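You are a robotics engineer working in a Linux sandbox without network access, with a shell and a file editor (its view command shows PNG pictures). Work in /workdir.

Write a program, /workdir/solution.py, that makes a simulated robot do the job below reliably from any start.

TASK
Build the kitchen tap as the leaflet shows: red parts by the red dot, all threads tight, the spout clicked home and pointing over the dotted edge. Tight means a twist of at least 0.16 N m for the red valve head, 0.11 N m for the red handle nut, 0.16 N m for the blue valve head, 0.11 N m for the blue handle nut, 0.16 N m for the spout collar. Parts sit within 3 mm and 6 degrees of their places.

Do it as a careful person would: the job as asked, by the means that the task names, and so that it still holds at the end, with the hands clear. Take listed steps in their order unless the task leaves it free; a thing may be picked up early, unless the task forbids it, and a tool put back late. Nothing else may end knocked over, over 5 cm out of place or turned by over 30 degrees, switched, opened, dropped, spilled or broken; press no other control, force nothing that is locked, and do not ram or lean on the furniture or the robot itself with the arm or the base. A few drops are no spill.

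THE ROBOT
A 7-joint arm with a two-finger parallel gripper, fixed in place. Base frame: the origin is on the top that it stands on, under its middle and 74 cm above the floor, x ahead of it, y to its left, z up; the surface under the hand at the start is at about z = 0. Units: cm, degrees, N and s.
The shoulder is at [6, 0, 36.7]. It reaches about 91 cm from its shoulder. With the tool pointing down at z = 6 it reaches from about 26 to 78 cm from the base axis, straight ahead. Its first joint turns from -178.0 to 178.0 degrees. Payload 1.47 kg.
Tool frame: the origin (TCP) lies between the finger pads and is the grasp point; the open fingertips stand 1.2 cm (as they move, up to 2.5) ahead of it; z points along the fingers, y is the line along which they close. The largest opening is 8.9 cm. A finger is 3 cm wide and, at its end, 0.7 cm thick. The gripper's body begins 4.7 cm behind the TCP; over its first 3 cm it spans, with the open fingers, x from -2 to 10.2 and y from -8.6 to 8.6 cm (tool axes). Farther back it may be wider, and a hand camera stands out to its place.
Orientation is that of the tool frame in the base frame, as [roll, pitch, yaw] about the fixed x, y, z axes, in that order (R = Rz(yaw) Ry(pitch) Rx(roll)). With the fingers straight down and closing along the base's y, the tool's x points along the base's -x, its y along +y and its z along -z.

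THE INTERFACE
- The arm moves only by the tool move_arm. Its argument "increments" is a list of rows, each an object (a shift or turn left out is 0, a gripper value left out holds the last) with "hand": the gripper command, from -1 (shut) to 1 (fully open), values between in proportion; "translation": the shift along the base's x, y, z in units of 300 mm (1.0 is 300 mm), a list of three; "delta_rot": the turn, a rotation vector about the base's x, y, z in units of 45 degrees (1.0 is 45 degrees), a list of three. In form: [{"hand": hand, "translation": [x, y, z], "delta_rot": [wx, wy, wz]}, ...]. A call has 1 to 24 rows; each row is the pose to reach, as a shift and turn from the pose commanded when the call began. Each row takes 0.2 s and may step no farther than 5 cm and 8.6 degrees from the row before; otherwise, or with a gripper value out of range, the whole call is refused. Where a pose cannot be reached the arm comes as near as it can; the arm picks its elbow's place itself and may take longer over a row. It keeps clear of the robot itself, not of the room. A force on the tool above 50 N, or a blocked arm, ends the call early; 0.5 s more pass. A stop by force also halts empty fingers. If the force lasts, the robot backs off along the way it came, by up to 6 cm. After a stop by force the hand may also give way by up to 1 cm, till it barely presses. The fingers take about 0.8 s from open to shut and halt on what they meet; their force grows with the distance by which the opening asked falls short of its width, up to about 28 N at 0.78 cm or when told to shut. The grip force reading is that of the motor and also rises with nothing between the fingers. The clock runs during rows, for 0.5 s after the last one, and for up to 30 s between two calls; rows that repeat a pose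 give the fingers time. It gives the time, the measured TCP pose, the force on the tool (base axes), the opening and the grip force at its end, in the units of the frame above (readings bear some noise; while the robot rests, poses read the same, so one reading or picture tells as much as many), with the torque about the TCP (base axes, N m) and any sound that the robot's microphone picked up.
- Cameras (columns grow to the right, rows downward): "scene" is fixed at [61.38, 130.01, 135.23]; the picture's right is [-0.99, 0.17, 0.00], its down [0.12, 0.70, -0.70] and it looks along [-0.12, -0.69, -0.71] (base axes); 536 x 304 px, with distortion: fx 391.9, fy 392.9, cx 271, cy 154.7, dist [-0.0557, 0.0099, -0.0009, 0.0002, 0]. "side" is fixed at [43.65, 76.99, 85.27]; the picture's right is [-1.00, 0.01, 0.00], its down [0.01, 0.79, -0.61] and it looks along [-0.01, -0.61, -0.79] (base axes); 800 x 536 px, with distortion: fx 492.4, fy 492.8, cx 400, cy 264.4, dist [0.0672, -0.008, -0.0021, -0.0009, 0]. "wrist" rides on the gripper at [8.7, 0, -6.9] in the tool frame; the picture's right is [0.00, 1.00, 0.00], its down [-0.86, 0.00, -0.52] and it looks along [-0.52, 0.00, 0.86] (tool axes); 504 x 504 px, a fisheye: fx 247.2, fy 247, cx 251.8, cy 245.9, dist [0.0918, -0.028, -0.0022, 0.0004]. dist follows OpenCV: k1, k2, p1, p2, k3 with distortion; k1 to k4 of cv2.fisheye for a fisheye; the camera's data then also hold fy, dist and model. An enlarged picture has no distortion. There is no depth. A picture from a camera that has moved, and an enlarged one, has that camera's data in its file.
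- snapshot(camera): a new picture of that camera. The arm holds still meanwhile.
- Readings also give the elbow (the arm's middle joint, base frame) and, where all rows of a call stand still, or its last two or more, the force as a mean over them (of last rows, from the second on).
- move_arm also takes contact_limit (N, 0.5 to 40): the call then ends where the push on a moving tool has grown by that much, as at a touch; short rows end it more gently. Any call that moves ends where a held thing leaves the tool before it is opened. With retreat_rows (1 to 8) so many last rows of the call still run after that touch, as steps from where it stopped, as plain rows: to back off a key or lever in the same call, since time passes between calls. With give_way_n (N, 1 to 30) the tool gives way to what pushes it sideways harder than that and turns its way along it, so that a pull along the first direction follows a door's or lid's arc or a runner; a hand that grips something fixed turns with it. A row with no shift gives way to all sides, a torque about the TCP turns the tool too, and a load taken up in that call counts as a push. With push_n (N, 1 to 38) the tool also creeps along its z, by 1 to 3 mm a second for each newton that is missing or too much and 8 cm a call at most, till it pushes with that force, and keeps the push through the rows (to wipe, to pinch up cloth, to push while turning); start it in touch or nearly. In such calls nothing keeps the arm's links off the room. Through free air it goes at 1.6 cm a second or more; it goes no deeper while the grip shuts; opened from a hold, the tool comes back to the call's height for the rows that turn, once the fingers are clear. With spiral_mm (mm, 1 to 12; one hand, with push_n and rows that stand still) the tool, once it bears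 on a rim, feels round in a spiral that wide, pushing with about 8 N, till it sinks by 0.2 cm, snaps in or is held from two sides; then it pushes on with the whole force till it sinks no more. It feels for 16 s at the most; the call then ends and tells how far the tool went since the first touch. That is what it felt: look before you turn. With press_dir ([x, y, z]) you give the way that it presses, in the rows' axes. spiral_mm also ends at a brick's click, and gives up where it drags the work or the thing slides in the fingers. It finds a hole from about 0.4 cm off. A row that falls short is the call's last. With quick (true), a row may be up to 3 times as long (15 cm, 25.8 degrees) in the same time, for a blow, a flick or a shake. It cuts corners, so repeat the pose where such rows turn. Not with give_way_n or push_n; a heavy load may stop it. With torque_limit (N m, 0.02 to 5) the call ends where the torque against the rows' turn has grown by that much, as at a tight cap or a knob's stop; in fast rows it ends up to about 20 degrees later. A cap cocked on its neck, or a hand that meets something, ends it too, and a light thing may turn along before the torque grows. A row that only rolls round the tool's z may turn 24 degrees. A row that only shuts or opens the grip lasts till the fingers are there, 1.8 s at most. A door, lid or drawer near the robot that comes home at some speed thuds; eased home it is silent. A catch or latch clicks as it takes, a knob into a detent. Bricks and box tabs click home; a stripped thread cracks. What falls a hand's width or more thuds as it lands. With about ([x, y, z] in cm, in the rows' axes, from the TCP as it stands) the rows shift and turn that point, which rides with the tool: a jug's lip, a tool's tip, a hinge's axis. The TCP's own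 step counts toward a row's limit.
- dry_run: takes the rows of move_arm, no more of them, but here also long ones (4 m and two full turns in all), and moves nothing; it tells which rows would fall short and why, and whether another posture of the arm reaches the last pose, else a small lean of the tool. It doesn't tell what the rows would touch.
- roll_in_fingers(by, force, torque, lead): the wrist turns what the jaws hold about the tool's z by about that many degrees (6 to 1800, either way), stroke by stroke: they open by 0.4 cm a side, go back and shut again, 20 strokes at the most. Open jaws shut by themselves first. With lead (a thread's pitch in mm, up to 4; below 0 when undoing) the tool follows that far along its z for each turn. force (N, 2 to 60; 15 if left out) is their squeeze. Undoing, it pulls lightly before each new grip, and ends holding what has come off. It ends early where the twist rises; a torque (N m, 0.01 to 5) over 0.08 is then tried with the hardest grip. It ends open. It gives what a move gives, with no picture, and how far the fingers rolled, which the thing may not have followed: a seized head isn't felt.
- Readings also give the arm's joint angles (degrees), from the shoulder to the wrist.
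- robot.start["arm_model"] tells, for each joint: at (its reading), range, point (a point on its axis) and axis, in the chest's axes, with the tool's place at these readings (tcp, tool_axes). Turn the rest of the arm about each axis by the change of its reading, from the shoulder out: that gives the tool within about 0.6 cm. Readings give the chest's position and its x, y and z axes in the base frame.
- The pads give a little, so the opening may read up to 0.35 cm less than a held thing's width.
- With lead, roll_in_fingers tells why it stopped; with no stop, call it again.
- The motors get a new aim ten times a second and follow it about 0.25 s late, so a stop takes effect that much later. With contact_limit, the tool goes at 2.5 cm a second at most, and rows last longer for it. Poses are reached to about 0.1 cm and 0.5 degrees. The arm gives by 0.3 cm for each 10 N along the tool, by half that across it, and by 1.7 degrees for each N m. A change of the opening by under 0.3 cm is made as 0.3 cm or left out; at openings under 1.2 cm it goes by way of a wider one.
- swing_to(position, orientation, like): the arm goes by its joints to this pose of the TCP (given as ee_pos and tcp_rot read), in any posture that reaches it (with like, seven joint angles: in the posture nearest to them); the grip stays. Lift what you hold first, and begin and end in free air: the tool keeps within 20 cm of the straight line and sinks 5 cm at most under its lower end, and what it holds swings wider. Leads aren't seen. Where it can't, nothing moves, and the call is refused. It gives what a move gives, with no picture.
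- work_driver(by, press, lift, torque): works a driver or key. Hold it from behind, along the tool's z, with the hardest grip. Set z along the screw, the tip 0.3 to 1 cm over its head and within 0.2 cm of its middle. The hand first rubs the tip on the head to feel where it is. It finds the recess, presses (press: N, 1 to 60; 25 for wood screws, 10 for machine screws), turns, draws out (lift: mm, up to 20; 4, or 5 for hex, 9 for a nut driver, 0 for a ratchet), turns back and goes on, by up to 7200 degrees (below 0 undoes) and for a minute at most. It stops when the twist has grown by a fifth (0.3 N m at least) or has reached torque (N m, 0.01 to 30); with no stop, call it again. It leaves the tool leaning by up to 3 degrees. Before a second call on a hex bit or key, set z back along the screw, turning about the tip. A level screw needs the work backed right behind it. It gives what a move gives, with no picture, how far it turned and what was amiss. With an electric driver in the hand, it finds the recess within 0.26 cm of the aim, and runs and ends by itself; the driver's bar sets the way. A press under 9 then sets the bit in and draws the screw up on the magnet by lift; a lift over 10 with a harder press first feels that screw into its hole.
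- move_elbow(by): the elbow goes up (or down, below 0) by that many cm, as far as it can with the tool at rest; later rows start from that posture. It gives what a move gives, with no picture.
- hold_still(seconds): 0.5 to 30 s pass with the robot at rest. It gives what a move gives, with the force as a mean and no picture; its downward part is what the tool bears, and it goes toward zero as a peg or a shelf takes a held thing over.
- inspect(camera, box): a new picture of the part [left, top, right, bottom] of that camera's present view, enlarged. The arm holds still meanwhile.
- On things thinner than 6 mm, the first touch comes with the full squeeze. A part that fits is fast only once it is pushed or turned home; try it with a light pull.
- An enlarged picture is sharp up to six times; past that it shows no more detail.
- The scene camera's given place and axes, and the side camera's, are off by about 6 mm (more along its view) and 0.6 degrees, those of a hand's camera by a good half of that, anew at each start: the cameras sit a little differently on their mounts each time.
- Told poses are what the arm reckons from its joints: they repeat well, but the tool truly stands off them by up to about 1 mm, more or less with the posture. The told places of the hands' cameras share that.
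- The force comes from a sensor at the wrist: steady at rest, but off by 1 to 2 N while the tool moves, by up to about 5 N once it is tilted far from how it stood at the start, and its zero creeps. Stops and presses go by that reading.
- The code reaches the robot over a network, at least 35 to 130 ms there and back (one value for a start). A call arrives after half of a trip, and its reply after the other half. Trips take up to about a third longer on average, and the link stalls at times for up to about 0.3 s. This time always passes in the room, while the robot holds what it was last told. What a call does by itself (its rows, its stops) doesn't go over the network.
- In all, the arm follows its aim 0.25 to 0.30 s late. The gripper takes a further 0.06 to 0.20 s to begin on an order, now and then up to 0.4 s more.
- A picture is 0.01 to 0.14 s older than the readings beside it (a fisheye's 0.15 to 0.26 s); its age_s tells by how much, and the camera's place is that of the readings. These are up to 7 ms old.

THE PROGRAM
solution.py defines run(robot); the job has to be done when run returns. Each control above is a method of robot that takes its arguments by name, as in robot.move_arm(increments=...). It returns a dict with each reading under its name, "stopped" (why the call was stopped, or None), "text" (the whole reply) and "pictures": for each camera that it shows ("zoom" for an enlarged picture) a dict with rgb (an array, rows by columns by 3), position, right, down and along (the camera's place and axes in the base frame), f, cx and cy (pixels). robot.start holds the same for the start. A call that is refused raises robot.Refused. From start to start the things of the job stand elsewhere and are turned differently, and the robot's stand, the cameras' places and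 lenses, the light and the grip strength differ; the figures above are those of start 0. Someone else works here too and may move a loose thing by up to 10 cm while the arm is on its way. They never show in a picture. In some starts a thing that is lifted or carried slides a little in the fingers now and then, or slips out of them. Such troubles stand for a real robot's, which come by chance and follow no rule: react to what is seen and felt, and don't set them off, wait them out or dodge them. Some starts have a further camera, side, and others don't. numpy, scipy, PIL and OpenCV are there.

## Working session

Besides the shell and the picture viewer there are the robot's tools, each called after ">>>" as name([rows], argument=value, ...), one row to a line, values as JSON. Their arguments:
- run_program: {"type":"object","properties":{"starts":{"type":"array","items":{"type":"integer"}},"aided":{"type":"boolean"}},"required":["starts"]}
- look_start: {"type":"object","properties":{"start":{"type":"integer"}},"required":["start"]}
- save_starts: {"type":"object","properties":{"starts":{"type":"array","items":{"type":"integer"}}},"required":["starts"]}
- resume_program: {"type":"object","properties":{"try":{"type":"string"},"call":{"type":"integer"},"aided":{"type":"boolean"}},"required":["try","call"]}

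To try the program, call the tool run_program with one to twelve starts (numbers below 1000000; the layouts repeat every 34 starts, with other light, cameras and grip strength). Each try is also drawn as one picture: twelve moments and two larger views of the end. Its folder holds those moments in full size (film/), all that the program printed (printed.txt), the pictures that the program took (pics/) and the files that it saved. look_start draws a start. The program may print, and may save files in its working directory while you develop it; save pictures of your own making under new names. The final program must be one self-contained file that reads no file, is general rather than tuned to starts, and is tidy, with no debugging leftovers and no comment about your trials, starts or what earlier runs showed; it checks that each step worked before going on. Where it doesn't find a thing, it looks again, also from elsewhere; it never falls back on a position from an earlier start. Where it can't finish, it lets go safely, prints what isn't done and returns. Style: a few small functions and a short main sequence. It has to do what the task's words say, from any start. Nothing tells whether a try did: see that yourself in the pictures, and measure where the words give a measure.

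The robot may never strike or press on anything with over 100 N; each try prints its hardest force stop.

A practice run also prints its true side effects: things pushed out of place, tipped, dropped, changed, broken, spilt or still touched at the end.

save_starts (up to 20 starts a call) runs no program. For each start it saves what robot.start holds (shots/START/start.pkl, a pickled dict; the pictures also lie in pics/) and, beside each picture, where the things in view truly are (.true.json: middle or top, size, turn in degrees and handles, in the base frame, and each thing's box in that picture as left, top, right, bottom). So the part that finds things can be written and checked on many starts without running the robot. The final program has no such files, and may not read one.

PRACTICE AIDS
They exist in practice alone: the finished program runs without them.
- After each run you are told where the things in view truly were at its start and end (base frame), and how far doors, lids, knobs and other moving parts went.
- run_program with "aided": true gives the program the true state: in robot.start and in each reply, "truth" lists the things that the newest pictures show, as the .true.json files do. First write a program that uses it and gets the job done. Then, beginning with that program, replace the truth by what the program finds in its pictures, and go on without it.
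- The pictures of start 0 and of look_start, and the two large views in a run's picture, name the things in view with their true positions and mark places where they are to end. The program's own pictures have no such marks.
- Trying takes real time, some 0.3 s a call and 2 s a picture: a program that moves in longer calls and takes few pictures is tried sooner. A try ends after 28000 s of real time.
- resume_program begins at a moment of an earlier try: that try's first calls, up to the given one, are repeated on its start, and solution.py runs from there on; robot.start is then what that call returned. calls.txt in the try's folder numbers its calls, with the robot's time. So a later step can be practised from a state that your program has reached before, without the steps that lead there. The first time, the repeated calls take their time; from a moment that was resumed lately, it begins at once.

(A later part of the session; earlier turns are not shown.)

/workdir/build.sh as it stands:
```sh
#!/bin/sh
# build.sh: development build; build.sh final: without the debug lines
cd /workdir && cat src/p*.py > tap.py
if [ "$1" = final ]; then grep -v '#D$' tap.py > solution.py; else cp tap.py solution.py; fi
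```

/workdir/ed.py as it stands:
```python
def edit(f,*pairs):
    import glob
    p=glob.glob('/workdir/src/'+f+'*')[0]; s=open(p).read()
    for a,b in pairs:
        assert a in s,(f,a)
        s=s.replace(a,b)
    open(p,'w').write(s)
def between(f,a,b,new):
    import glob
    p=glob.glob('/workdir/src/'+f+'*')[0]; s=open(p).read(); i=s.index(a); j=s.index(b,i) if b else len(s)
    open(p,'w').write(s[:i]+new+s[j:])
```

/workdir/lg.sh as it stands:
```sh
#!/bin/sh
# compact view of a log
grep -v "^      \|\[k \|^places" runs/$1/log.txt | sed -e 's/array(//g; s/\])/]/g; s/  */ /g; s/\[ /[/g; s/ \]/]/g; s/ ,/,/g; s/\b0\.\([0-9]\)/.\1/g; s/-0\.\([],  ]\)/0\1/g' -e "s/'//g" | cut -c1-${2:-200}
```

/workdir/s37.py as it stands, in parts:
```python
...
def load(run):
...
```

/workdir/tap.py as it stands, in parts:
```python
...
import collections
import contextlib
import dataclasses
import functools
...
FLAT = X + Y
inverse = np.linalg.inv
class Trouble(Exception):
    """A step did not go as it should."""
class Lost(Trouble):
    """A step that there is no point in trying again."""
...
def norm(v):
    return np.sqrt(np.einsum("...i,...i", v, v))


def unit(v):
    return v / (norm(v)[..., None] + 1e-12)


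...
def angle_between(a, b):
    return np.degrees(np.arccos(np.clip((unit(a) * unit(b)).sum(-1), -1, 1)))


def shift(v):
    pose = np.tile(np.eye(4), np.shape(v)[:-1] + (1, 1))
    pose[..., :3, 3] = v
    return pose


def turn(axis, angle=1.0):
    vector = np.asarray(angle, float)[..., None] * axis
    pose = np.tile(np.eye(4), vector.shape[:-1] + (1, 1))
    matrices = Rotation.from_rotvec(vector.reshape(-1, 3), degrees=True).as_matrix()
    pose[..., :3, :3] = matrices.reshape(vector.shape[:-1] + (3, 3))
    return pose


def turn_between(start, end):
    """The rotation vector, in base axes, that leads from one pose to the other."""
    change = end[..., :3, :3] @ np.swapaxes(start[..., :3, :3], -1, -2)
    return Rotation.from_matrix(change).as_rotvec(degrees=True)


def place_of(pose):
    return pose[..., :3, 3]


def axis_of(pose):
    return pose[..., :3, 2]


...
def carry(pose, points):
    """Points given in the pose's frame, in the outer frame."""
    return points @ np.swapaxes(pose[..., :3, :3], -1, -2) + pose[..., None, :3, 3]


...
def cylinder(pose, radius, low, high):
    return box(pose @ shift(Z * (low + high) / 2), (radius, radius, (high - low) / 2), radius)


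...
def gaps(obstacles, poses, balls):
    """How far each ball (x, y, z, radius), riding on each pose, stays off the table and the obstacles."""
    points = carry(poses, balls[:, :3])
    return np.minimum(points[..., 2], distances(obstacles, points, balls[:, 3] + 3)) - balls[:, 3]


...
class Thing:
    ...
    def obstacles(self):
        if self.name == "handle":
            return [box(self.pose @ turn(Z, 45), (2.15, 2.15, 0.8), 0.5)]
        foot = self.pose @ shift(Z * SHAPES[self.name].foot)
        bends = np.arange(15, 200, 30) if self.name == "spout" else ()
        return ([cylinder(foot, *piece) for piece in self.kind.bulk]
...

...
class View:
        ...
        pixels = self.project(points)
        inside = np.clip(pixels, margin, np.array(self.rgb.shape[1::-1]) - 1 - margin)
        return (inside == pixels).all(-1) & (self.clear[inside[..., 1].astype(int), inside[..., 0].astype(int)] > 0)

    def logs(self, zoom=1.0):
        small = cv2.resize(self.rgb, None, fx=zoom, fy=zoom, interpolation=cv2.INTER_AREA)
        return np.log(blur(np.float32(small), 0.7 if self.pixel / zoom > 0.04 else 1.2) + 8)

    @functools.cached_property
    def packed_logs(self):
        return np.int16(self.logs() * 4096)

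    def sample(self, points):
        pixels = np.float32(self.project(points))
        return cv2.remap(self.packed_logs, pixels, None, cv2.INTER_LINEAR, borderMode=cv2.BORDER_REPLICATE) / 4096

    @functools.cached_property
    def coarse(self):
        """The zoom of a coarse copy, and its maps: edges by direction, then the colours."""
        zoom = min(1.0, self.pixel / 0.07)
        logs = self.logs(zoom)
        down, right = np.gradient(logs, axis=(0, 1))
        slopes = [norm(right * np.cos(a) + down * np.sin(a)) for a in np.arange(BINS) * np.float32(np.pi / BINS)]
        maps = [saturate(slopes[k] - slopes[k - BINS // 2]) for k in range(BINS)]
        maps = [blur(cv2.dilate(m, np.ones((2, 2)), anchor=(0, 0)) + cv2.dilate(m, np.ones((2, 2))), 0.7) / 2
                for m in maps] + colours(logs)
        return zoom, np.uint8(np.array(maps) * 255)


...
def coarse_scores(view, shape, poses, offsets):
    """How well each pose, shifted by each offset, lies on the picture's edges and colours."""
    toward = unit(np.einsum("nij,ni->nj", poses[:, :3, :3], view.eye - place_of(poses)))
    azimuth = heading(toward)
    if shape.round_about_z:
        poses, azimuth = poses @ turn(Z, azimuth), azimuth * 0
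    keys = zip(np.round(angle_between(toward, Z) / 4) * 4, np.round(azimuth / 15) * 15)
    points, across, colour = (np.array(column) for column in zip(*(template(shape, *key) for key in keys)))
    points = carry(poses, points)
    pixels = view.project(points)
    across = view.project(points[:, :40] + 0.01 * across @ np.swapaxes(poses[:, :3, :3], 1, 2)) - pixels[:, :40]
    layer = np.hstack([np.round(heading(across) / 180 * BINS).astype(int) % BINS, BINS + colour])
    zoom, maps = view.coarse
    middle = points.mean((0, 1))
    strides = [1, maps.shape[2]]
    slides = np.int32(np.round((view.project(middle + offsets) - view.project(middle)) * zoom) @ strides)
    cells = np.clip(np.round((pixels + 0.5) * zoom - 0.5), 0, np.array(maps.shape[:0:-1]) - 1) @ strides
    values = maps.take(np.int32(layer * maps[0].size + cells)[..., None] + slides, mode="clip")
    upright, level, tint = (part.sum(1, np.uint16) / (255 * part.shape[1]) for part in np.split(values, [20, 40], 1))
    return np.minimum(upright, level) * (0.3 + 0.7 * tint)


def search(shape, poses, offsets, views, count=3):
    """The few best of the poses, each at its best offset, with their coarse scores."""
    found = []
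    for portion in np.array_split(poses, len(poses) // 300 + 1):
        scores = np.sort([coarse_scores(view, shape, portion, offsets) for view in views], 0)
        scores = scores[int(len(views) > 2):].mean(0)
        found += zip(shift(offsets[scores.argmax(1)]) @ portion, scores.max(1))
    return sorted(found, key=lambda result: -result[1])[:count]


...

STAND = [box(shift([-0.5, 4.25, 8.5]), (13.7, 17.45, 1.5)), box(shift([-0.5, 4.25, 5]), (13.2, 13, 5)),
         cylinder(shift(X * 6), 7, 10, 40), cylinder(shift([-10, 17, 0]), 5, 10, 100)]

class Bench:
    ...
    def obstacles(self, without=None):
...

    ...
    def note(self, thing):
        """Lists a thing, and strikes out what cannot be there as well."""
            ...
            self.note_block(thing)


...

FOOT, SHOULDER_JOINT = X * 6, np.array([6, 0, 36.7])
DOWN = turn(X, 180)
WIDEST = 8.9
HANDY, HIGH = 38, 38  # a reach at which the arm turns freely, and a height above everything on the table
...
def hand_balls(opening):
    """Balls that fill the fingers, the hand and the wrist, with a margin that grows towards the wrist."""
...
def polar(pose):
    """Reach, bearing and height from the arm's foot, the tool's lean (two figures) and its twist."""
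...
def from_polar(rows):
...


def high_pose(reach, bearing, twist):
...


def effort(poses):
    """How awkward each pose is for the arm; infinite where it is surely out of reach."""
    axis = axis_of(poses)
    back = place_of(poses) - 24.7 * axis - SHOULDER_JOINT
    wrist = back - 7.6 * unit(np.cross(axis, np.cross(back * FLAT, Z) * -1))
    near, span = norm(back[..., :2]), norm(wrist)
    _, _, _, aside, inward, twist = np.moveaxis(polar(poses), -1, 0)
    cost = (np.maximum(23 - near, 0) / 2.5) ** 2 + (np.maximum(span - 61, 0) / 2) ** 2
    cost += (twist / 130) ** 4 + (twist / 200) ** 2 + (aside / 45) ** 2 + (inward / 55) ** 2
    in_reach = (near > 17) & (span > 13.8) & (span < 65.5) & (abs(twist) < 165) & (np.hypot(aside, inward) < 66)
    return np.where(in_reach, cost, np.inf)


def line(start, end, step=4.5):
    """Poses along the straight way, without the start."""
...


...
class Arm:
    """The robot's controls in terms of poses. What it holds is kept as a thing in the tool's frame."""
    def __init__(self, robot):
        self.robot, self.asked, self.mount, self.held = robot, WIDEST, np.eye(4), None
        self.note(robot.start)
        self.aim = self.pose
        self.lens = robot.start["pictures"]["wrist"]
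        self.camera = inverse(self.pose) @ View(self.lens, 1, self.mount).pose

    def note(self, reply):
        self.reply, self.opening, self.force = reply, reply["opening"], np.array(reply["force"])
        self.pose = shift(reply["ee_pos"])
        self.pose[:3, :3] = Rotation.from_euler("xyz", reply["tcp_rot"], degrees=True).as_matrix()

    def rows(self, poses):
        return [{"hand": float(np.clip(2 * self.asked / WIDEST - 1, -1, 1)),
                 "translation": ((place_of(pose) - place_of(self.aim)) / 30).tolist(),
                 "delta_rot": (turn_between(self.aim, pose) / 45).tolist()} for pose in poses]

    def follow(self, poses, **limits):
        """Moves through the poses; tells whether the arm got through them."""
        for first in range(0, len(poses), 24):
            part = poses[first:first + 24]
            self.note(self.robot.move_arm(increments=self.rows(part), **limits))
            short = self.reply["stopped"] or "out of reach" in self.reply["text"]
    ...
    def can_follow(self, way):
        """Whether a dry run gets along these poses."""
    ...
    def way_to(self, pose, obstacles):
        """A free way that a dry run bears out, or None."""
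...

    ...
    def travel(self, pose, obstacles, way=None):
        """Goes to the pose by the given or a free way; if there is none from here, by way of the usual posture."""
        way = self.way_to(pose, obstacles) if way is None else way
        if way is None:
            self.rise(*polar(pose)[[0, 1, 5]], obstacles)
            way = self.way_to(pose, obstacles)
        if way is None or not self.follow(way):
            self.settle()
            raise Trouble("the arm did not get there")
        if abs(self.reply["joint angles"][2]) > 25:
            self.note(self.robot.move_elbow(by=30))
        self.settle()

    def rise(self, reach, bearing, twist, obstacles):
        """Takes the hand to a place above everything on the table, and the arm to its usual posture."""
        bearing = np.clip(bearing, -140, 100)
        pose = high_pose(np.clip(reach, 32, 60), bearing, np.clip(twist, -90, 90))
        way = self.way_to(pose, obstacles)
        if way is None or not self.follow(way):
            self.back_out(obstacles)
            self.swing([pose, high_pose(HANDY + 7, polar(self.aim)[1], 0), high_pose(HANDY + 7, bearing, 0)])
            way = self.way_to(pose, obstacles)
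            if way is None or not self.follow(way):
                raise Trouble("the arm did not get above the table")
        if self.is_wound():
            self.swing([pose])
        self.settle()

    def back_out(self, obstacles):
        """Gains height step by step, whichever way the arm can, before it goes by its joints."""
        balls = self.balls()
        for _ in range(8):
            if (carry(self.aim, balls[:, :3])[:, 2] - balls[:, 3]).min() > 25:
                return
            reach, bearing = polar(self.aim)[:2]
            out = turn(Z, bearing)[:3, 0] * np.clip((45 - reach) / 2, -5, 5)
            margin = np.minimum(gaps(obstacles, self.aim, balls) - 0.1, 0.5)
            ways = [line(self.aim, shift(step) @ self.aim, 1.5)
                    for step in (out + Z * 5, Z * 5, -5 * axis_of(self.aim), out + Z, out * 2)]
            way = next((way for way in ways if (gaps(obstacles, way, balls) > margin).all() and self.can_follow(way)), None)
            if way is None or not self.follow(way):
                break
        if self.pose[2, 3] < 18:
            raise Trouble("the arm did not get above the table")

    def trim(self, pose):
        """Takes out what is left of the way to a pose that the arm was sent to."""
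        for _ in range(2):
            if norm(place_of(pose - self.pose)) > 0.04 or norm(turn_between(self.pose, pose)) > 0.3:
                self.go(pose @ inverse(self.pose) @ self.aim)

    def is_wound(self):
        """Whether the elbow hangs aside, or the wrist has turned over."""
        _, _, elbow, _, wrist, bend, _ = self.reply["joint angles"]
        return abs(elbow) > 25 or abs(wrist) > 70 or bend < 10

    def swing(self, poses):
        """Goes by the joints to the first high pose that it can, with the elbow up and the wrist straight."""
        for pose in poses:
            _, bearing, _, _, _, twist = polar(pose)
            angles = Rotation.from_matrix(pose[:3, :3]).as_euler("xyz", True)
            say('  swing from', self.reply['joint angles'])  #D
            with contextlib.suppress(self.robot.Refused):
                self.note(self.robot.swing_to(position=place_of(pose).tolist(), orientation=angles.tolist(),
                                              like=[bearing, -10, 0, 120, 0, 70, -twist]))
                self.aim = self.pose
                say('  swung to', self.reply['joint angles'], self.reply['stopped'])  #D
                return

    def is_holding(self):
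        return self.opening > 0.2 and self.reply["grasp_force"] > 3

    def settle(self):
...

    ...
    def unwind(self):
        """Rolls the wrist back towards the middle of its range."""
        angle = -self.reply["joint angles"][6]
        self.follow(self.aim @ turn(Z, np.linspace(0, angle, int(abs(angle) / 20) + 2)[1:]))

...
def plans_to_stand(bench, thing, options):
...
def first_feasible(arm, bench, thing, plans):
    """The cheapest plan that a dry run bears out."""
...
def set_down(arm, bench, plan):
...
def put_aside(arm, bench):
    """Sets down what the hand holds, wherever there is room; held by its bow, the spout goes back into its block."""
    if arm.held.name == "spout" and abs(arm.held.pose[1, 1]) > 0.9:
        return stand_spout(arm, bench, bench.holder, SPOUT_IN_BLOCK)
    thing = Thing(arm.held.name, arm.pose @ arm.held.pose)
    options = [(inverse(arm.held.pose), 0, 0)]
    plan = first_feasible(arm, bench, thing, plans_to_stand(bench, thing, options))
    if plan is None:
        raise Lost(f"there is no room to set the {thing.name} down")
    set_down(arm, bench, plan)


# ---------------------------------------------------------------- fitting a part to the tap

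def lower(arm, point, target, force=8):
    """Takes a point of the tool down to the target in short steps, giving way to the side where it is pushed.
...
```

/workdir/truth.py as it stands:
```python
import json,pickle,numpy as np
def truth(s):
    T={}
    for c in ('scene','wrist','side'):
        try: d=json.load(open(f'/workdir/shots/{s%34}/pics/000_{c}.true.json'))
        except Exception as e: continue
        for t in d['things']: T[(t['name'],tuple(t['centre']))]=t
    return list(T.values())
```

```bash
cd /workdir && ./py - <<'EOF'
from ed import *
edit('p5',
('''FOOT, SHOULDER_JOINT = X * 6, np.array([6, 0, 36.7])
''','''FOOT, SHOULDER_JOINT = X * 6, np.array([6, 0, 36.7])
UPPER_ARM, FOREARM = 29.8, 36
'''),
('''    near, span = norm(back[..., :2]), norm(wrist)
''','''    near, span = norm(back[..., :2]), norm(wrist)
    folded = np.degrees(np.arccos(np.clip((UPPER_ARM ** 2 + span ** 2 - FOREARM ** 2) / (2 * UPPER_ARM * span), -1, 1)))
    elbow = FOOT + unit(back * FLAT) * UPPER_ARM * np.sin(np.radians(angle_between(wrist, Z) - folded))[..., None]
'''),
('''    return np.where(in_reach, cost, np.inf)
''','''    return np.where(in_reach & (norm(elbow - POLE) > 12), cost, np.inf)
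'''),
('''    def rows(self, poses):
        return [{"hand": float(np.clip(2 * self.asked / WIDEST - 1, -1, 1)),
                 "translation": ((place_of(pose) - place_of(self.aim)) / 30).tolist(),
                 "delta_rot": (turn_between(self.aim, pose) / 45).tolist()} for pose in poses]
''','''    def rows(self, poses):
        """The poses as increments; their turns go on past half a circle."""
        rows, before = [], np.zeros(3)
        for pose in poses:
            spin = turn_between(self.aim, pose)
            before = min(spin, spin - 360 * unit(spin), key=lambda option: norm(option - before))
            rows.append({"hand": float(np.clip(2 * self.asked / WIDEST - 1, -1, 1)), "delta_rot": (before / 45).tolist(),
                         "translation": ((place_of(pose) - place_of(self.aim)) / 30).tolist()})
        return rows
'''),
('''        self.pose[:3, :3] = Rotation.from_euler("xyz", reply["tcp_rot"], degrees=True).as_matrix()
''','''        self.pose[:3, :3] = Rotation.from_euler("xyz", reply["tcp_rot"], degrees=True).as_matrix()
        self.joints = np.array(reply["joint angles"])
'''),
('''        if abs(self.reply["joint angles"][2]) > 25:''','''        if abs(self.joints[2]) > 25:'''),
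('''        angle = -self.reply["joint angles"][6]''','''        angle = -self.joints[6]'''),
('''= self.reply["joint angles"]
        return abs(elbow)''','''= self.joints
        return abs(elbow)'''),
('''        self.aim = self.pose
        self.lens =''','''        self.aim, self.first = self.pose, (self.pose, self.joints)
        self.lens ='''),
)
between('p5','    def rise(self','    def trim(self','''    def rise(self, reach, bearing, twist, obstacles):
        """Takes the hand above everything on the table, then by the joints to this place, in the usual posture."""
        goal = usual_posture(np.clip(reach, 32, 60), np.clip(bearing, -140, 100), np.clip(twist, -90, 90))
        self.gain_height(obstacles)
        if not (self.swing(goal, obstacles)
                or self.swing(usual_posture(HANDY + 7, self.joints[0], 0), obstacles) and self.swing(goal, obstacles)):
            raise Trouble("the arm did not get above the table")
        self.settle()

    def is_high(self):
        balls = self.balls()
        return (carry(self.aim, balls[:, :3])[:, 2] - balls[:, 3]).min() > 25 or self.aim[2, 3] > HIGH - 1

    def gain_height(self, obstacles):
        """Goes up by a free way or, failing that, step by step whichever way the arm can."""
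        reach, bearing, _, _, _, twist = polar(self.aim)
        way = None if self.is_high() else self.way_to(high_pose(np.clip(reach, HANDY, 55), bearing, twist), obstacles)
        if way is not None:
            self.follow(way)
        for _ in range(10):
            if self.is_high():
                return
            reach, bearing = polar(self.aim)[:2]
            out = turn(Z, bearing)[:3, 0] * np.clip((45 - reach) / 2, -5, 5)
            margin = np.minimum(gaps(obstacles, self.aim, self.balls()) - 0.1, 0.5)
            ways = [line(self.aim, shift(step) @ self.aim, 1.5)
                    for step in (out + Z * 5, Z * 5, -5 * axis_of(self.aim), out + Z, out * 2)]
            way = next((way for way in ways if (gaps(obstacles, way, self.balls()) > margin).all() and self.can_follow(way)), None)
            if way is None or not self.follow(way):
                return

    def pose_at(self, joints):
        """Where the tool is at these joint angles."""
        model, pose = self.robot.start["arm_model"], self.first[0]
        for point, axis, change in list(zip(model["point"], model["axis"], joints - self.first[1]))[::-1]:
            pivot = shift(np.add(point, self.robot.start["chest position"]))
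            pose = pivot @ turn(np.array(axis), change) @ inverse(pivot) @ pose
        return pose

    def swing(self, goal, obstacles):
        """Goes evenly to these joint angles if that way is free, in hops as short as need be; tells whether it did."""
        start, balls = self.joints, self.balls()
        way = np.array([self.pose_at(joints) for joints in np.linspace(start, goal, int(abs(goal - start).max() / 3) + 2)])
        room = gaps(obstacles, way, balls)
        say('  swing from', start, 'to', goal, 'room', room.min(), room[0].min()) if self.is_wound() or room.min() < 3 or self.held else 0  #D
        hop = 70 if (room > np.minimum(room[0] - 0.5, 3)).all() else 0
        while hop > 4:
            left = abs(goal - start).max()
            joints = goal if left < hop else start + (goal - start) * hop / left
            pose = self.pose_at(joints)
            try:
                self.note(self.robot.swing_to(position=place_of(pose).tolist(), like=joints.tolist(),
                                              orientation=Rotation.from_matrix(pose[:3, :3]).as_euler("xyz", True).tolist()))
            except self.robot.Refused:
                say('    hop refused', hop, joints)  #D
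                hop = min(hop, left) / 2
                continue
            self.aim, start = self.pose, joints
            say('    hop stopped', self.reply['stopped']) if self.reply['stopped'] else 0  #D
            if self.reply["stopped"] or left < hop:
                return not self.reply["stopped"]
        return False

''')
between('p5','    def swing(self, poses)','    def is_holding','')
edit('p5',('''def effort(poses):''','''def usual_posture(reach, bearing, twist):
    """The joint angles at about that high pose, with the elbow up and the wrist straight."""
    shoulder, bend = 2 * (reach - 47.5), 71 + ((reach - 43) / 5.7) ** 2
    return np.array([bearing, shoulder, 0, 180 - shoulder - bend, 0, bend, -twist])


def effort(poses):'''))
edit('p4',('''STAND = [''','''POLE = np.array([-10, 17, 0])
STAND = ['''),('cylinder(shift([-10, 17, 0]), 5','cylinder(shift(POLE), 5'))
edit('p1',('import contextlib\n',''))
between('p8','''    thing = Thing(arm.held.name, arm.pose @ arm.held.pose)
    options''','\n\n# ---------------------------------------------------------------- fitting','''    for attempt in range(3):
        if attempt:
            arm.rise(HANDY + 7, polar(bench.boards[attempt - 1])[1], 0, bench.obstacles())
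        thing = Thing(arm.held.name, arm.pose @ arm.held.pose)
        plan = first_feasible(arm, bench, thing, plans_to_stand(bench, thing, [(inverse(arm.held.pose), 0, 0)]))
        if plan:
            return set_down(arm, bench, plan)
    raise Lost(f"there is no room to set the {thing.name} down")
''')
EOF
grep -n "contextlib\|back_out\|\.swing(" src/*; ./build.sh; cat > s46.py <<'EOF'
from tap import *
import glob,re,pickle
class R:
    start=pickle.load(open('shots/0/start.pkl','rb')); Refused=Exception
arm=Arm(R)
for r in (32,38,45,54,60): print(r,usual_posture(r,20,10).round(1),polar(arm.pose_at(usual_posture(r,20,10))).round(1))
# elbow model
for r,z in ((23,38),(26,38),(29,38),(32,38),(23,25),(26,25),(23,15),(30,45)):
    print(r,z,[int(np.isfinite(effort(from_polar(np.array([[r,b,z,0,0,0.]]))))[0]) for b in range(-90,0,5)])
Q=set()
for f in glob.glob('runs/0[12]*/log.txt'):
    for m in re.finditer(r'(?:dry|swing from) (\[[-\d., ]+\])',open(f).read()):
        q=eval(m.group(1))
        if len(q)==7: Q.add(tuple(q))
balls=hand_balls(8.9); res=[]
for q in Q:
    q=np.array(q); P=arm.pose_at(q); low=lambda P:(carry(P,balls[:,:3])[...,2]-balls[:,3]).min()
    if low(P)>22:
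        b=polar(P)[1]
        res.append((min(low(arm.pose_at(j)) for j in np.linspace(q,usual_posture(38,b,0),12))-low(P),min(low(arm.pose_at(j)) for j in np.linspace(q,usual_posture(45,q[0],0),12))-low(P),low(P),q))
res.sort(key=lambda r:r[0]); print(len(Q),len(res))
for r in res[:12]: print(np.round(r[:3],1),r[3])
EOF
./py s46.py
```

```text
src/p5_arm.py:220:        if not (self.swing(goal, obstacles)
src/p5_arm.py:221:                or self.swing(usual_posture(HANDY + 7, self.joints[0], 0), obstacles) and self.swing(goal, obstacles)):
32 [ 20.  -31.    0.  136.3   0.   74.7 -10. ] [32.1 20.  38.3  0.1  0.  10.1]
38 [ 20.  -19.    0.  127.2   0.   71.8 -10. ] [38.  20.  38.1  0.1  0.  10.1]
45 [ 20.   -5.    0.  113.9   0.   71.1 -10. ] [45.2 20.  37.9  0.1  0.  10.1]
54 [ 20.   13.    0.   92.3   0.   74.7 -10. ] [54.4 20.  37.9  0.1  0.  10.1]
60 [ 20.   25.    0.   75.1   0.   79.9 -10. ] [59.8 20.  38.   0.1  0.  10.1]
23 38 [1, 1, 1, 0, 0, 0, 0, 0, 0, 0, 0, 0, 0, 0, 0, 1, 1, 1]
26 38 [1, 1, 1, 0, 0, 0, 0, 0, 0, 0, 0, 0, 0, 0, 0, 1, 1, 1]
29 38 [1, 1, 1, 1, 0, 0, 0, 0, 0, 0, 0, 0, 0, 0, 1, 1, 1, 1]
32 38 [1, 1, 1, 1, 1, 1, 1, 1, 0, 0, 0, 1, 1, 1, 1, 1, 1, 1]
23 25 [1, 1, 1, 0, 0, 0, 0, 0, 0, 0, 0, 0, 0, 0, 0, 1, 1, 1]
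26 25 [1, 1, 1, 1, 0, 0, 0, 0, 0, 0, 0, 0, 0, 0, 0, 1, 1, 1]
23 15 [1, 1, 1, 1, 1, 1, 1, 1, 1, 1, 1, 1, 1, 1, 1, 1, 1, 1]
30 45 [1, 1, 1, 1, 1, 0, 0, 0, 0, 0, 0, 0, 0, 1, 1, 1, 1, 1]
433 393
[-22.3 -22.9  36.7] [   7.2   97.1 -139.1  127.9   61.   132.2  -68.9]
[-16.7 -15.   36.7] [-39.9  35.4 153.8 136.3 -15.3  76.7  -9.6]
[-14.6 -12.4  36.7] [ 123.3   29.7 -133.5  126.4   21.9   76.   -19.6]
[-14.5 -12.2  36.7] [ 124.5   29.1 -134.4  126.5   21.    75.7  -18.9]
[-6.1 -5.9 36.7] [   2.2   44.4 -108.6  111.6 -138.4  -86.7  132.2]
[-6.1 -5.9 36.7] [   2.2   44.4 -108.6  111.6 -138.3  -86.7  132.2]
[-2.5 -2.6 36.7] [ 121.2   37.3  -79.5   88.3 -143.5  -85.1  148.2]
[-2.1 -2.3 36.7] [ 48.2  21.1  52.1  89.8 -16.9  77.5  11.1]
[-2.  -2.3 36.7] [ 106.4   46.9  -82.1   78.9 -133.4  -91.9  144.8]
[-2.  -2.7 36.7] [ 64.2  36.1  55.1  72.4 -28.9  85.9  -8.7]
[-1.7 -1.2 36.7] [ -98.5   -5.5   75.8  109.6 -174.8  -71.9  173.7]
[-1.2 -1.9 36.7] [ 55.2  32.6  48.   73.9 -23.7  83.4  13.4]
```

```bash
cd /workdir && ./py - <<'EOF'
from ed import *
edit('p5',('UPPER_ARM, FOREARM = 29.8, 36','UPPER_ARM, FOREARM = 29.8, 35.1'),('np.minimum(room[0] - 0.5, 3)','np.minimum(room[0] - 0.3, 1)'))
EOF
./build.sh; ./py s46.py | sed -n 6,13p; cat dv.py | head -60; cat s30.py; ls runs/022_start48 runs/022_start49; tail -3 runs/022_start48/calls.txt; tail -3 runs/022_start48/printed.txt;  tail -3 runs/022_start48/log.txt
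```

```text
23 38 [1, 1, 1, 0, 0, 0, 0, 0, 0, 0, 0, 0, 0, 0, 0, 1, 1, 1]
26 38 [1, 1, 1, 0, 0, 0, 0, 0, 0, 0, 0, 0, 0, 0, 0, 1, 1, 1]
29 38 [1, 1, 1, 1, 1, 0, 0, 0, 0, 0, 0, 0, 0, 0, 1, 1, 1, 1]
32 38 [1, 1, 1, 1, 1, 1, 1, 1, 1, 1, 1, 1, 1, 1, 1, 1, 1, 1]
23 25 [1, 1, 1, 0, 0, 0, 0, 0, 0, 0, 0, 0, 0, 0, 0, 1, 1, 1]
26 25 [1, 1, 1, 1, 0, 0, 0, 0, 0, 0, 0, 0, 0, 0, 1, 1, 1, 1]
23 15 [1, 1, 1, 1, 1, 1, 1, 1, 1, 1, 1, 1, 1, 1, 1, 1, 1, 1]
30 45 [1, 1, 1, 1, 1, 1, 0, 0, 0, 0, 0, 0, 1, 1, 1, 1, 1, 1]
"dev helpers"
import sys,glob,re,pickle,time; sys.path.insert(0,'/workdir')
from tap import *
from mont import mont
from truth import truth
np.set_printoptions(precision=2,suppress=True,linewidth=190)
KIND={'chrome rosette':'rosette','fibre gasket':'gasket','valve plunger':'plunger','chrome shroud':'shroud','cross handle':'handle','red valve head':'red head','blue valve head':'blue head','red handle nut':'red nut','blue handle nut':'blue nut','spout collar':'collar'}
def dataset(s): return pickle.load(open(glob.glob(f'/workdir/runs/00[68]_start{s}/views.pkl')[0],'rb'))
STARTS=[0,1,2,4,5,7,10,11,13,14,16,18,23,25,27,31]
def mk(v,mount=np.eye(4),z=1.0):
    A=np.array([v['right'],v['down'],v['along']]).T; d=A@[(252-v['cx'])/v['f'],(252-v['cy'])/v['f'],1]
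    hand=()
    if 'R' in v:
        P=shift(v['p']); P[:3,:3]=v['R']; b=hand_balls(8.9); b=b[b[:,2]>-7]; hand=np.column_stack([carry(P,b[:,:3]),b[:,3]])
    return View(v,(z-v['position'][2])/d[2],mount,hand)
def overlay(view,items,crop=None,size=400,gamma=.7):
    im=(255*(view.rgb[...,::-1]/255.)**gamma).astype(np.uint8); o=np.zeros(2); k=size/im.shape[1]
    if crop is not None:
        c=view.project(np.array(crop[0],float)); h=crop[1]/local(view.pose,np.array(crop[0],float))[2]*view.f; k=size/(2*h); o=c-h
    im=cv2.warpAffine(im,np.array([[k,0,-o[0]*k],[0,k,-o[1]*k]]),(size,size),flags=cv2.INTER_CUBIC)
    for sh,pose in items:
        sh=SHAPES[sh] if isinstance(sh,str) else sh
        p,_,w=sh.outline(local(pose,view.eye))
        for u in (view.project(carry(pose,p[::2]))-o)*k:
            if abs(u).max()<3000: cv2.circle(im,(int(u[0]*16),int(u[1]*16)),10,(0,255,0),-1,cv2.LINE_AA,4)
    return im
def tpose(t): return shift(t['centre'])@turn(Z,t['yaw'])@turn(Y,t['tilt'])
def mount(s):
    x=np.load(f'/workdir/cal{s}.npy'); return shift(x[:3])@turn(np.degrees(x[3:6]))
def parfit(make,x0,views,spans,free=None):
    "make(x)->(shape,pose); fits x by edges"
    x=np.array(x0,float); logs=[v.logs() for v in views]
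    from scipy.spatial import cKDTree
    for span in spans:
        sh,pose=make(x); J=[];r=[];W=[]
        alt=[make(x+0.02*np.eye(len(x))[k]) for k in range(len(x))]
        for v,L in zip(views,logs):
            p,a,w,o,c=edges_in(v,sh,pose,span)
            if len(p)==0: continue
            cols=[]
            for s2,p2 in alt:
                q=carry(p2,s2.outline(local(p2,v.eye))[0]); d,i=cKDTree(q).query(p)
                cols.append(np.clip(((q[i]-p)*a).sum(1)/0.02,-2,2)*(d<.15))
            J.append(np.array(cols).T); r.append(o); W.append(w*c)
        J=np.vstack(J);r=np.hstack(r);W=np.hstack(W); st=np.zeros(len(x))
        for _ in range(5):
            T=J.T*W/(1+((r-J@st)/(span/3))**2); st=np.linalg.solve(T@J+.02*np.eye(len(x)),T@r)
        x+=st
    return x
def loadpic(f,M=np.eye(4),z=3):
    import json
    j=json.load(open(f[:-4]+'.json')); j['rgb']=cv2.imread(f)[...,::-1].copy(); j['position']=np.array(j['position']); return mk(j,M,z)
def devarm(robot,M):
    if 'wrist' not in (robot.start.get('pictures') or {}):
        r=robot.hold_still(seconds=.5); r['pictures']=robot.snapshot(camera='wrist')['pictures']; robot.start=r
    a=Arm(robot); a.mount=M; return a
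_log=None
def say(*x):
    global _log
    if _log is None: _log=open('log.txt','w')
# regression of the survey on the pictures of run 018
from dv import *
import tap
tot=0
for s in map(int,sys.argv[2:]):
    T,V=survey_of(f'{sys.argv[1]}_start{s}',1); b=Bench(T); t0=time.time()
    ok=b.add_fixtures(V),b.add_spout(V)
    b.list_parts(V)
    tr=truth(s%34); tr=[(KIND[t['name']],np.array(t['centre'])) for t in (tr if isinstance(tr,list) else tr['things']) if t['name'] in KIND]
    miss=[n for n,c in tr if not any(t.name==n and norm(place_of(t.pose)-c)<1.5 for t in b.loose)]
    ph=[(t.name,round(t.score,2)) for t in b.loose if t.name not in('spout','collar') and not any(t.name==n and norm(place_of(t.pose)-c)<1.5 for n,c in tr)]
    sp=b.named('spout')
    print(s,ok,len(b.loose),'miss',miss,'phantom',ph,'spout',[(local(T,place_of(t.pose)).round(2),round(t.score,2),round(float(tilt_of(t.pose)),1)) for t in sp],round(time.time()-t0),flush=True)
runs/022_start48:
cal.pkl
calls.txt
film
film.png
log.txt
pics
printed.txt
solution.py
survey1.pkl

runs/022_start49:
cal.pkl
calls.txt
film
film.png
log.txt
pics
printed.txt
solution.py
survey1.pkl
142 90.7 s inspect
143 90.7 s inspect
144 90.8 s inspect
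  swung to [44.6, 5.7, -0.7, 101.4, 0.0, 72.8, 0.0] None
sheets [(array([ 32.95, -10.1 ]), 0.29), (array([-14.57, -35.57]), 0.04), (array([ -9.88, -68.46]), 0.0), (array([ 29.87, -69.28]), 0.0)]
spout 0.51
```

```bash
cd /workdir && grep -n "packed_logs\|\.coarse" src/* && ./py - <<'EOF'
from ed import *
edit('p3',('''    @functools.cached_property
    def packed_logs(self):
        return np.int16(self.logs() * 4096)
''','''    @functools.lru_cache(maxsize=10)
    def packed_logs(self):
        return np.int16(self.logs() * 4096)
'''),('cv2.remap(self.packed_logs, ','cv2.remap(self.packed_logs(), '),
('''    @functools.cached_property
    def coarse(self)''','''    @functools.lru_cache(maxsize=18)
    def coarse(self)'''),('view.coarse\n','view.coarse()\n'))
EOF
./build.sh; echo "print(View.coarse.cache_info(),View.packed_logs.cache_info())" >> s47.py; ./py s47.py
```

```text
src/p3_vision.py:42:    def packed_logs(self):
src/p3_vision.py:47:        return cv2.remap(self.packed_logs, pixels, None, cv2.INTER_LINEAR, borderMode=cv2.BORDER_REPLICATE) / 4096
src/p3_vision.py:179:    zoom, maps = view.coarse
py 10 peak 10
np 27 peak 27
cv2 42 peak 42
scipy 77 peak 77
tap 88 peak 88
views 54 (504, 504, 3) 160 peak 160
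fix 173 peak 186
spout 313 peak 312
parts 327 peak 377
27.760615825653076 CacheInfo(hits=93787, misses=1248, maxsize=4000, currsize=1248)
del 327 peak 377
CacheInfo(hits=2156, misses=105, maxsize=18, currsize=18) CacheInfo(hits=5081, misses=457, maxsize=10, currsize=10)
```

```bash
cd /workdir && ./py - <<'EOF'
from ed import *
edit('p3',('np.array_split(poses, len(poses) // 300 + 1)','np.array_split(poses, len(poses) * len(offsets) // 40000 + 1)'),
("return zoom, np.uint8(np.array(maps) * 255)","return zoom, np.array([np.uint8(m * 255) for m in maps])"))
EOF
./build.sh; ./py s47.py; ./py s30.py 022 48 49 51 52 56 67 | cut -c1-200
```

```text
py 10 peak 10
np 27 peak 27
cv2 43 peak 42
scipy 77 peak 77
tap 88 peak 88
views 54 (504, 504, 3) 160 peak 160
fix 169 peak 186
spout 288 peak 288
parts 291 peak 291
27.727646589279175 CacheInfo(hits=93787, misses=1248, maxsize=4000, currsize=1248)
del 291 peak 291
CacheInfo(hits=2624, misses=105, maxsize=18, currsize=18) CacheInfo(hits=5081, misses=457, maxsize=10, currsize=10)
48 (True, True) 18 miss [] phantom [] spout [(array([-38.38,  -1.15,  14.62]), 0.51, 2.0)] 27
49 (True, True) 18 miss [] phantom [] spout [(array([-38.42,  -1.11,  14.67]), 0.43, 1.8)] 28
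51 (True, True) 18 miss [] phantom [] spout [(array([-38.41,  -1.19,  14.59]), 0.46, 1.4)] 35
52 (True, True) 18 miss [] phantom [] spout [(array([-38.33,  -1.21,  14.68]), 0.47, 1.6)] 32
56 (True, True) 18 miss [] phantom [] spout [(array([-38.36,  -1.22,  14.63]), 0.46, 1.6)] 48
67 (True, True) 18 miss [] phantom [] spout [(array([-38.44,  -1.19,  14.61]), 0.48, 1.5)] 47
```

```bash
cd /workdir && free -m && echo "330 12" > limit.txt && ./build.sh
```

```text
               total        used        free      shared  buff/cache   available
Mem:            3984         365        3397          13         465        3619
Swap:              0           0           0
```

>>> run_program(starts=[64,67,56])

```text
start 64: the program ran to its end; ended at 162 s after 177 calls; force stops 0; side effects: tap rose0 is still touched; picture: runs/026_start64/film.png
truly, at the start (base frame, cm): chrome rosette middle [0.3, 48.9, 0.6], turned 68.0 degrees; fibre gasket middle [17.0, 67.2, 2.2], turned -90.0 degrees; chrome rosette middle [18.3, 39.6, 0.6], turned 142.0 degrees; fibre gasket middle [17.0, 59.7, 2.2], turned -90.0 degrees; chrome rosette middle [31.1, 72.1, 1.8], turned 61.0 degrees; fibre gasket middle [17.0, 52.2, 2.2], turned -90.0 degrees; valve plunger middle [21.5, 62.1, 3.1], turned -152.0 degrees; chrome shroud middle [42.0, 18.9, 2.8], turned 166.0 degrees; cross handle middle [25.0, 8.8, 2.0], turned -90.0 degrees; valve plunger middle [29.1, 55.1, 3.1], turned 158.0 degrees; chrome shroud middle [28.6, -16.0, 2.8], turned 68.0 degrees; cross handle middle [25.0, -0.2, 2.0], turned -90.0 degrees; red valve head middle [16.2, 76.4, 1.3], turned -178.0 degrees; red handle nut middle [33.4, -1.2, 2.0], turned 97.0 degrees; blue valve head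 middle [25.0, 50.5, 4.5], turned -90.0 degrees; blue handle nut middle [17.3, 1.8, 2.0], turned -90.0 degrees
truly, at the end (base frame, cm): chrome rosette middle [32.2, 20.9, 5.3], turned 23.0 degrees; fibre gasket middle [17.0, 67.2, 2.2], turned -90.0 degrees; chrome rosette middle [18.3, 39.6, 0.6], turned 142.0 degrees; fibre gasket middle [17.0, 59.7, 2.2], turned -90.0 degrees; chrome rosette middle [31.1, 72.1, 1.8], turned 61.0 degrees; fibre gasket middle [17.0, 52.2, 2.2], turned -90.0 degrees; valve plunger middle [21.5, 62.1, 3.1], turned -152.0 degrees; chrome shroud middle [42.0, 18.9, 2.8], turned 166.0 degrees; cross handle middle [25.0, 8.8, 2.0], turned -90.0 degrees; valve plunger middle [29.1, 55.1, 3.1], turned 158.0 degrees; chrome shroud middle [28.6, -16.0, 2.8], turned 68.0 degrees; cross handle middle [25.0, -0.2, 2.0], turned -90.0 degrees; red valve head middle [16.2, 76.4, 1.3], turned -178.0 degrees; red handle nut middle [33.4, -1.2, 2.0], turned 97.0 degrees; blue valve head middle [25.0, 50.5, 4.5], turned -90.0 degrees; blue handle nut middle [17.3, 1.8, 2.0], turned -90.0 degrees
dev limit

start 67: the program ran to its end; ended at 149 s after 153 calls; force stops 0; side effects: tap rose2 is still touched; picture: runs/026_start67/film.png
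truly, at the start (base frame, cm): chrome rosette middle [8.6, 62.2, 0.6], turned -1.0 degrees; fibre gasket middle [17.0, 52.2, 2.2], turned -90.0 degrees; chrome rosette middle [16.5, 18.7, 0.6], turned 42.0 degrees; fibre gasket middle [17.0, 44.7, 2.2], turned -90.0 degrees; chrome rosette middle [33.3, 53.6, 1.8], turned 60.0 degrees; fibre gasket middle [17.0, 37.2, 2.2], turned -90.0 degrees; valve plunger middle [29.0, 45.9, 3.1], turned 155.0 degrees; chrome shroud middle [34.5, -18.5, 4.0], turned 179.0 degrees; cross handle middle [25.0, -6.2, 2.0], turned -90.0 degrees; valve plunger middle [27.9, 40.3, 3.1], turned 169.0 degrees; chrome shroud middle [40.0, -25.6, 3.3], turned 96.0 degrees; cross handle middle [25.0, -15.2, 2.0], turned -90.0 degrees; red valve head middle [5.9, 32.1, 1.3], turned 180.0 degrees; red handle nut middle [38.7, -9.6, 1.3], turned 151.0 degrees; blue valve head middle [25.0, 35.5, 4.5], turned -90.0 degrees; blue handle nut middle [17.3, -13.2, 2.0], turned -90.0 degrees
truly, at the end (base frame, cm): chrome rosette middle [8.6, 62.2, 0.6], turned -1.0 degrees; fibre gasket middle [17.0, 52.2, 2.2], turned -90.0 degrees; chrome rosette middle [16.5, 18.7, 0.6], turned 42.0 degrees; fibre gasket middle [17.0, 44.7, 2.2], turned -90.0 degrees; chrome rosette middle [32.3, 5.8, 10.0], turned -30.0 degrees; fibre gasket middle [17.0, 37.2, 2.2], turned -90.0 degrees; valve plunger middle [29.0, 45.9, 3.1], turned 155.0 degrees; chrome shroud middle [34.5, -18.5, 4.0], turned 179.0 degrees; cross handle middle [25.0, -6.2, 2.0], turned -90.0 degrees; valve plunger middle [27.9, 40.3, 3.1], turned 169.0 degrees; chrome shroud middle [40.0, -25.6, 3.3], turned 96.0 degrees; cross handle middle [25.0, -15.2, 2.0], turned -90.0 degrees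; red valve head middle [5.9, 32.1, 1.3], turned 180.0 degrees; red handle nut middle [38.7, -9.6, 1.3], turned 151.0 degrees; blue valve head middle [25.0, 35.5, 4.5], turned -90.0 degrees; blue handle nut middle [17.3, -13.2, 2.0], turned -90.0 degrees
dev limit

start 56: the program ran to its end; ended at 151 s after 159 calls; force stops 0; side effects: tap rose1 is still touched; picture: runs/026_start56/film.png
truly, at the start (base frame, cm): chrome rosette middle [32.6, 72.2, 1.8], turned 8.0 degrees; fibre gasket middle [17.0, 67.2, 2.2], turned -90.0 degrees; chrome rosette middle [35.2, 59.7, 1.8], turned 13.0 degrees; fibre gasket middle [17.0, 59.7, 2.2], turned -90.0 degrees; chrome rosette middle [33.0, 51.2, 1.8], turned -90.0 degrees; fibre gasket middle [17.0, 52.2, 2.2], turned -90.0 degrees; valve plunger middle [21.0, 64.2, 3.1], turned -131.0 degrees; chrome shroud middle [21.0, 26.6, 2.8], turned -93.0 degrees; cross handle middle [25.0, 8.8, 2.0], turned -90.0 degrees; valve plunger middle [24.4, 57.9, 3.1], turned -78.0 degrees; chrome shroud middle [36.6, -3.3, 4.0], turned -91.0 degrees; cross handle middle [25.0, -0.2, 2.0], turned -90.0 degrees; red valve head middle [18.7, 37.6, 1.3], turned -67.0 degrees; red handle nut middle [37.1, 5.6, 2.0], turned 86.0 degrees; blue valve head middle [25.4, 48.5, 2.3], turned -129.0 degrees; blue handle nut middle [17.3, 1.8, 2.0], turned -90.0 degrees
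truly, at the end (base frame, cm): chrome rosette middle [32.6, 72.2, 1.8], turned 8.0 degrees; fibre gasket middle [17.0, 67.2, 2.2], turned -90.0 degrees; chrome rosette middle [32.2, 21.0, 10.0], turned -1.0 degrees; fibre gasket middle [17.0, 59.7, 2.2], turned -90.0 degrees; chrome rosette middle [33.0, 51.2, 1.8], turned -90.0 degrees; fibre gasket middle [17.0, 52.2, 2.2], turned -90.0 degrees; valve plunger middle [21.0, 64.2, 3.1], turned -131.0 degrees; chrome shroud middle [21.0, 26.6, 2.8], turned -93.0 degrees; cross handle middle [25.0, 8.8, 2.0], turned -90.0 degrees; valve plunger middle [24.4, 57.9, 3.1], turned -78.0 degrees; chrome shroud middle [36.6, -3.3, 4.0], turned -91.0 degrees; cross handle middle [25.0, -0.2, 2.0], turned -90.0 degrees; red valve head middle [18.7, 37.6, 1.3], turned -67.0 degrees; red handle nut middle [37.1, 5.6, 2.0], turned 86.0 degrees; blue valve head middle [25.4, 48.5, 2.3], turned -129.0 degrees; blue handle nut middle [17.3, 1.8, 2.0], turned -90.0 degrees
dev limit
```

```bash
cd /workdir && for s in 64 67 56; do ./lg.sh 026_start$s 170; done; echo "7500 12" > limit.txt
```

```text
tap seen .14
tap seen .36
tap [32.25 29.92 0.] 89.88 .66 6 17 mount [.27 .01 1.07] [-.19 -.15 .24]
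sheets [([27.11, -9.99], .61), ([-11.72, -35.83], .08), ([13.82, -64.32], .01)]
spout .42
== rosette -1 clock 75.4 real 234
 examined rosette [18.89 31.91 .52] [(rosette, .66, 0, .07), (rosette, .49, 179, .08), (shroud, .18, 96, 1.43), (collar, .19, 30, 1.36)]
 bedded .11 [0. 0 0] .66 .66
 last look [.39 48.86 .58] moved [-.01 0 .01] .73 .73 hold [0 0. 1.74] tool [49.18 96.55 2.33 .11 -.08 -6.54] True
 gripped 5.53 27.9 off [.06 -.02 0.] F [-.1 .2 .2]
 in hand ([-.03, .04, .06], [0, 0., 0.], .65) ([-.05, .04, .07], [0, 0., 0.], .66) 
 swing from [95.2 -36.1 -63.7 126.1 -33.2 74.6 -133.5] to [0. -19. 0. 127.23 0. 71.77 0.] room 33.0 33.0
tap seen .33
tap [32.21 14.98 0] 90.17 .6 6 16 mount [-.02 .03 .1] [.15 -.22 .12]
sheets [([28.77, -8.8], .44), ([-10.42, -35.26], .02), ([-8.41, -69.3], .0), ([41.16, -68.9], .0)]
spout .49
== rosette -1 clock 80.1 real 234
 examined rosette [38.7 -1.1 1.69] [(rosette, .71, 0, .1), (rosette, .37, 179, .13), (shroud, .12, 90, 1.73), (shroud, .12, 99, 1.68)]
 bedded .14 [0 0. 0.] .71 .7
 last look [33.29 53.58 1.72] moved [.03 -.02 0.] .68 .77 hold [0 0. 1.74] tool [60.13 63.01 3.47 .02 .02 -3.01] True
 gripped 5.61 27.3 off [.01 .02 .03] F [-.3 -.1 .2]
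 in hand ([.02, .08, .01], [0., 0., 0], .55) ([-.05, .06, .07], [0., -1., 0], .51) 
tap seen .11
tap seen .16
tap seen .14
tap seen .4
tap [32.11 30. 0.] 90.05 .58 6 17 mount [-.4 -.1 -.43] [.17 .3 .19]
sheets [([28.98, -11.17], .5), ([-13.97, -35.52], .06)]
spout .44
== rosette -1 clock 84.6 real 245
 examined rosette [29.75 -3.03 1.68] [(rosette, .71, 0, .08), (rosette, .36, 175, .09), (collar, .17, 3, .95), (collar, .17, 27, .4)]
 bedded .74 [0. 0. .01] .71 .7
 last look [35.11 59.66 1.68] moved [0. -.01 0] .69 .69 hold [0 0. 1.74] tool [66.39 64. 3.42 -.24 .26 -4.01] True
 gripped 5.45 28.1 off [-.05 -.02 .01] F [.2 -.3 .1]
 in hand ([.01, -.04, -.06], [0., 0., 0.], .57) ([.01, -.04, -.06], [0., 0., 0], .58) 
```

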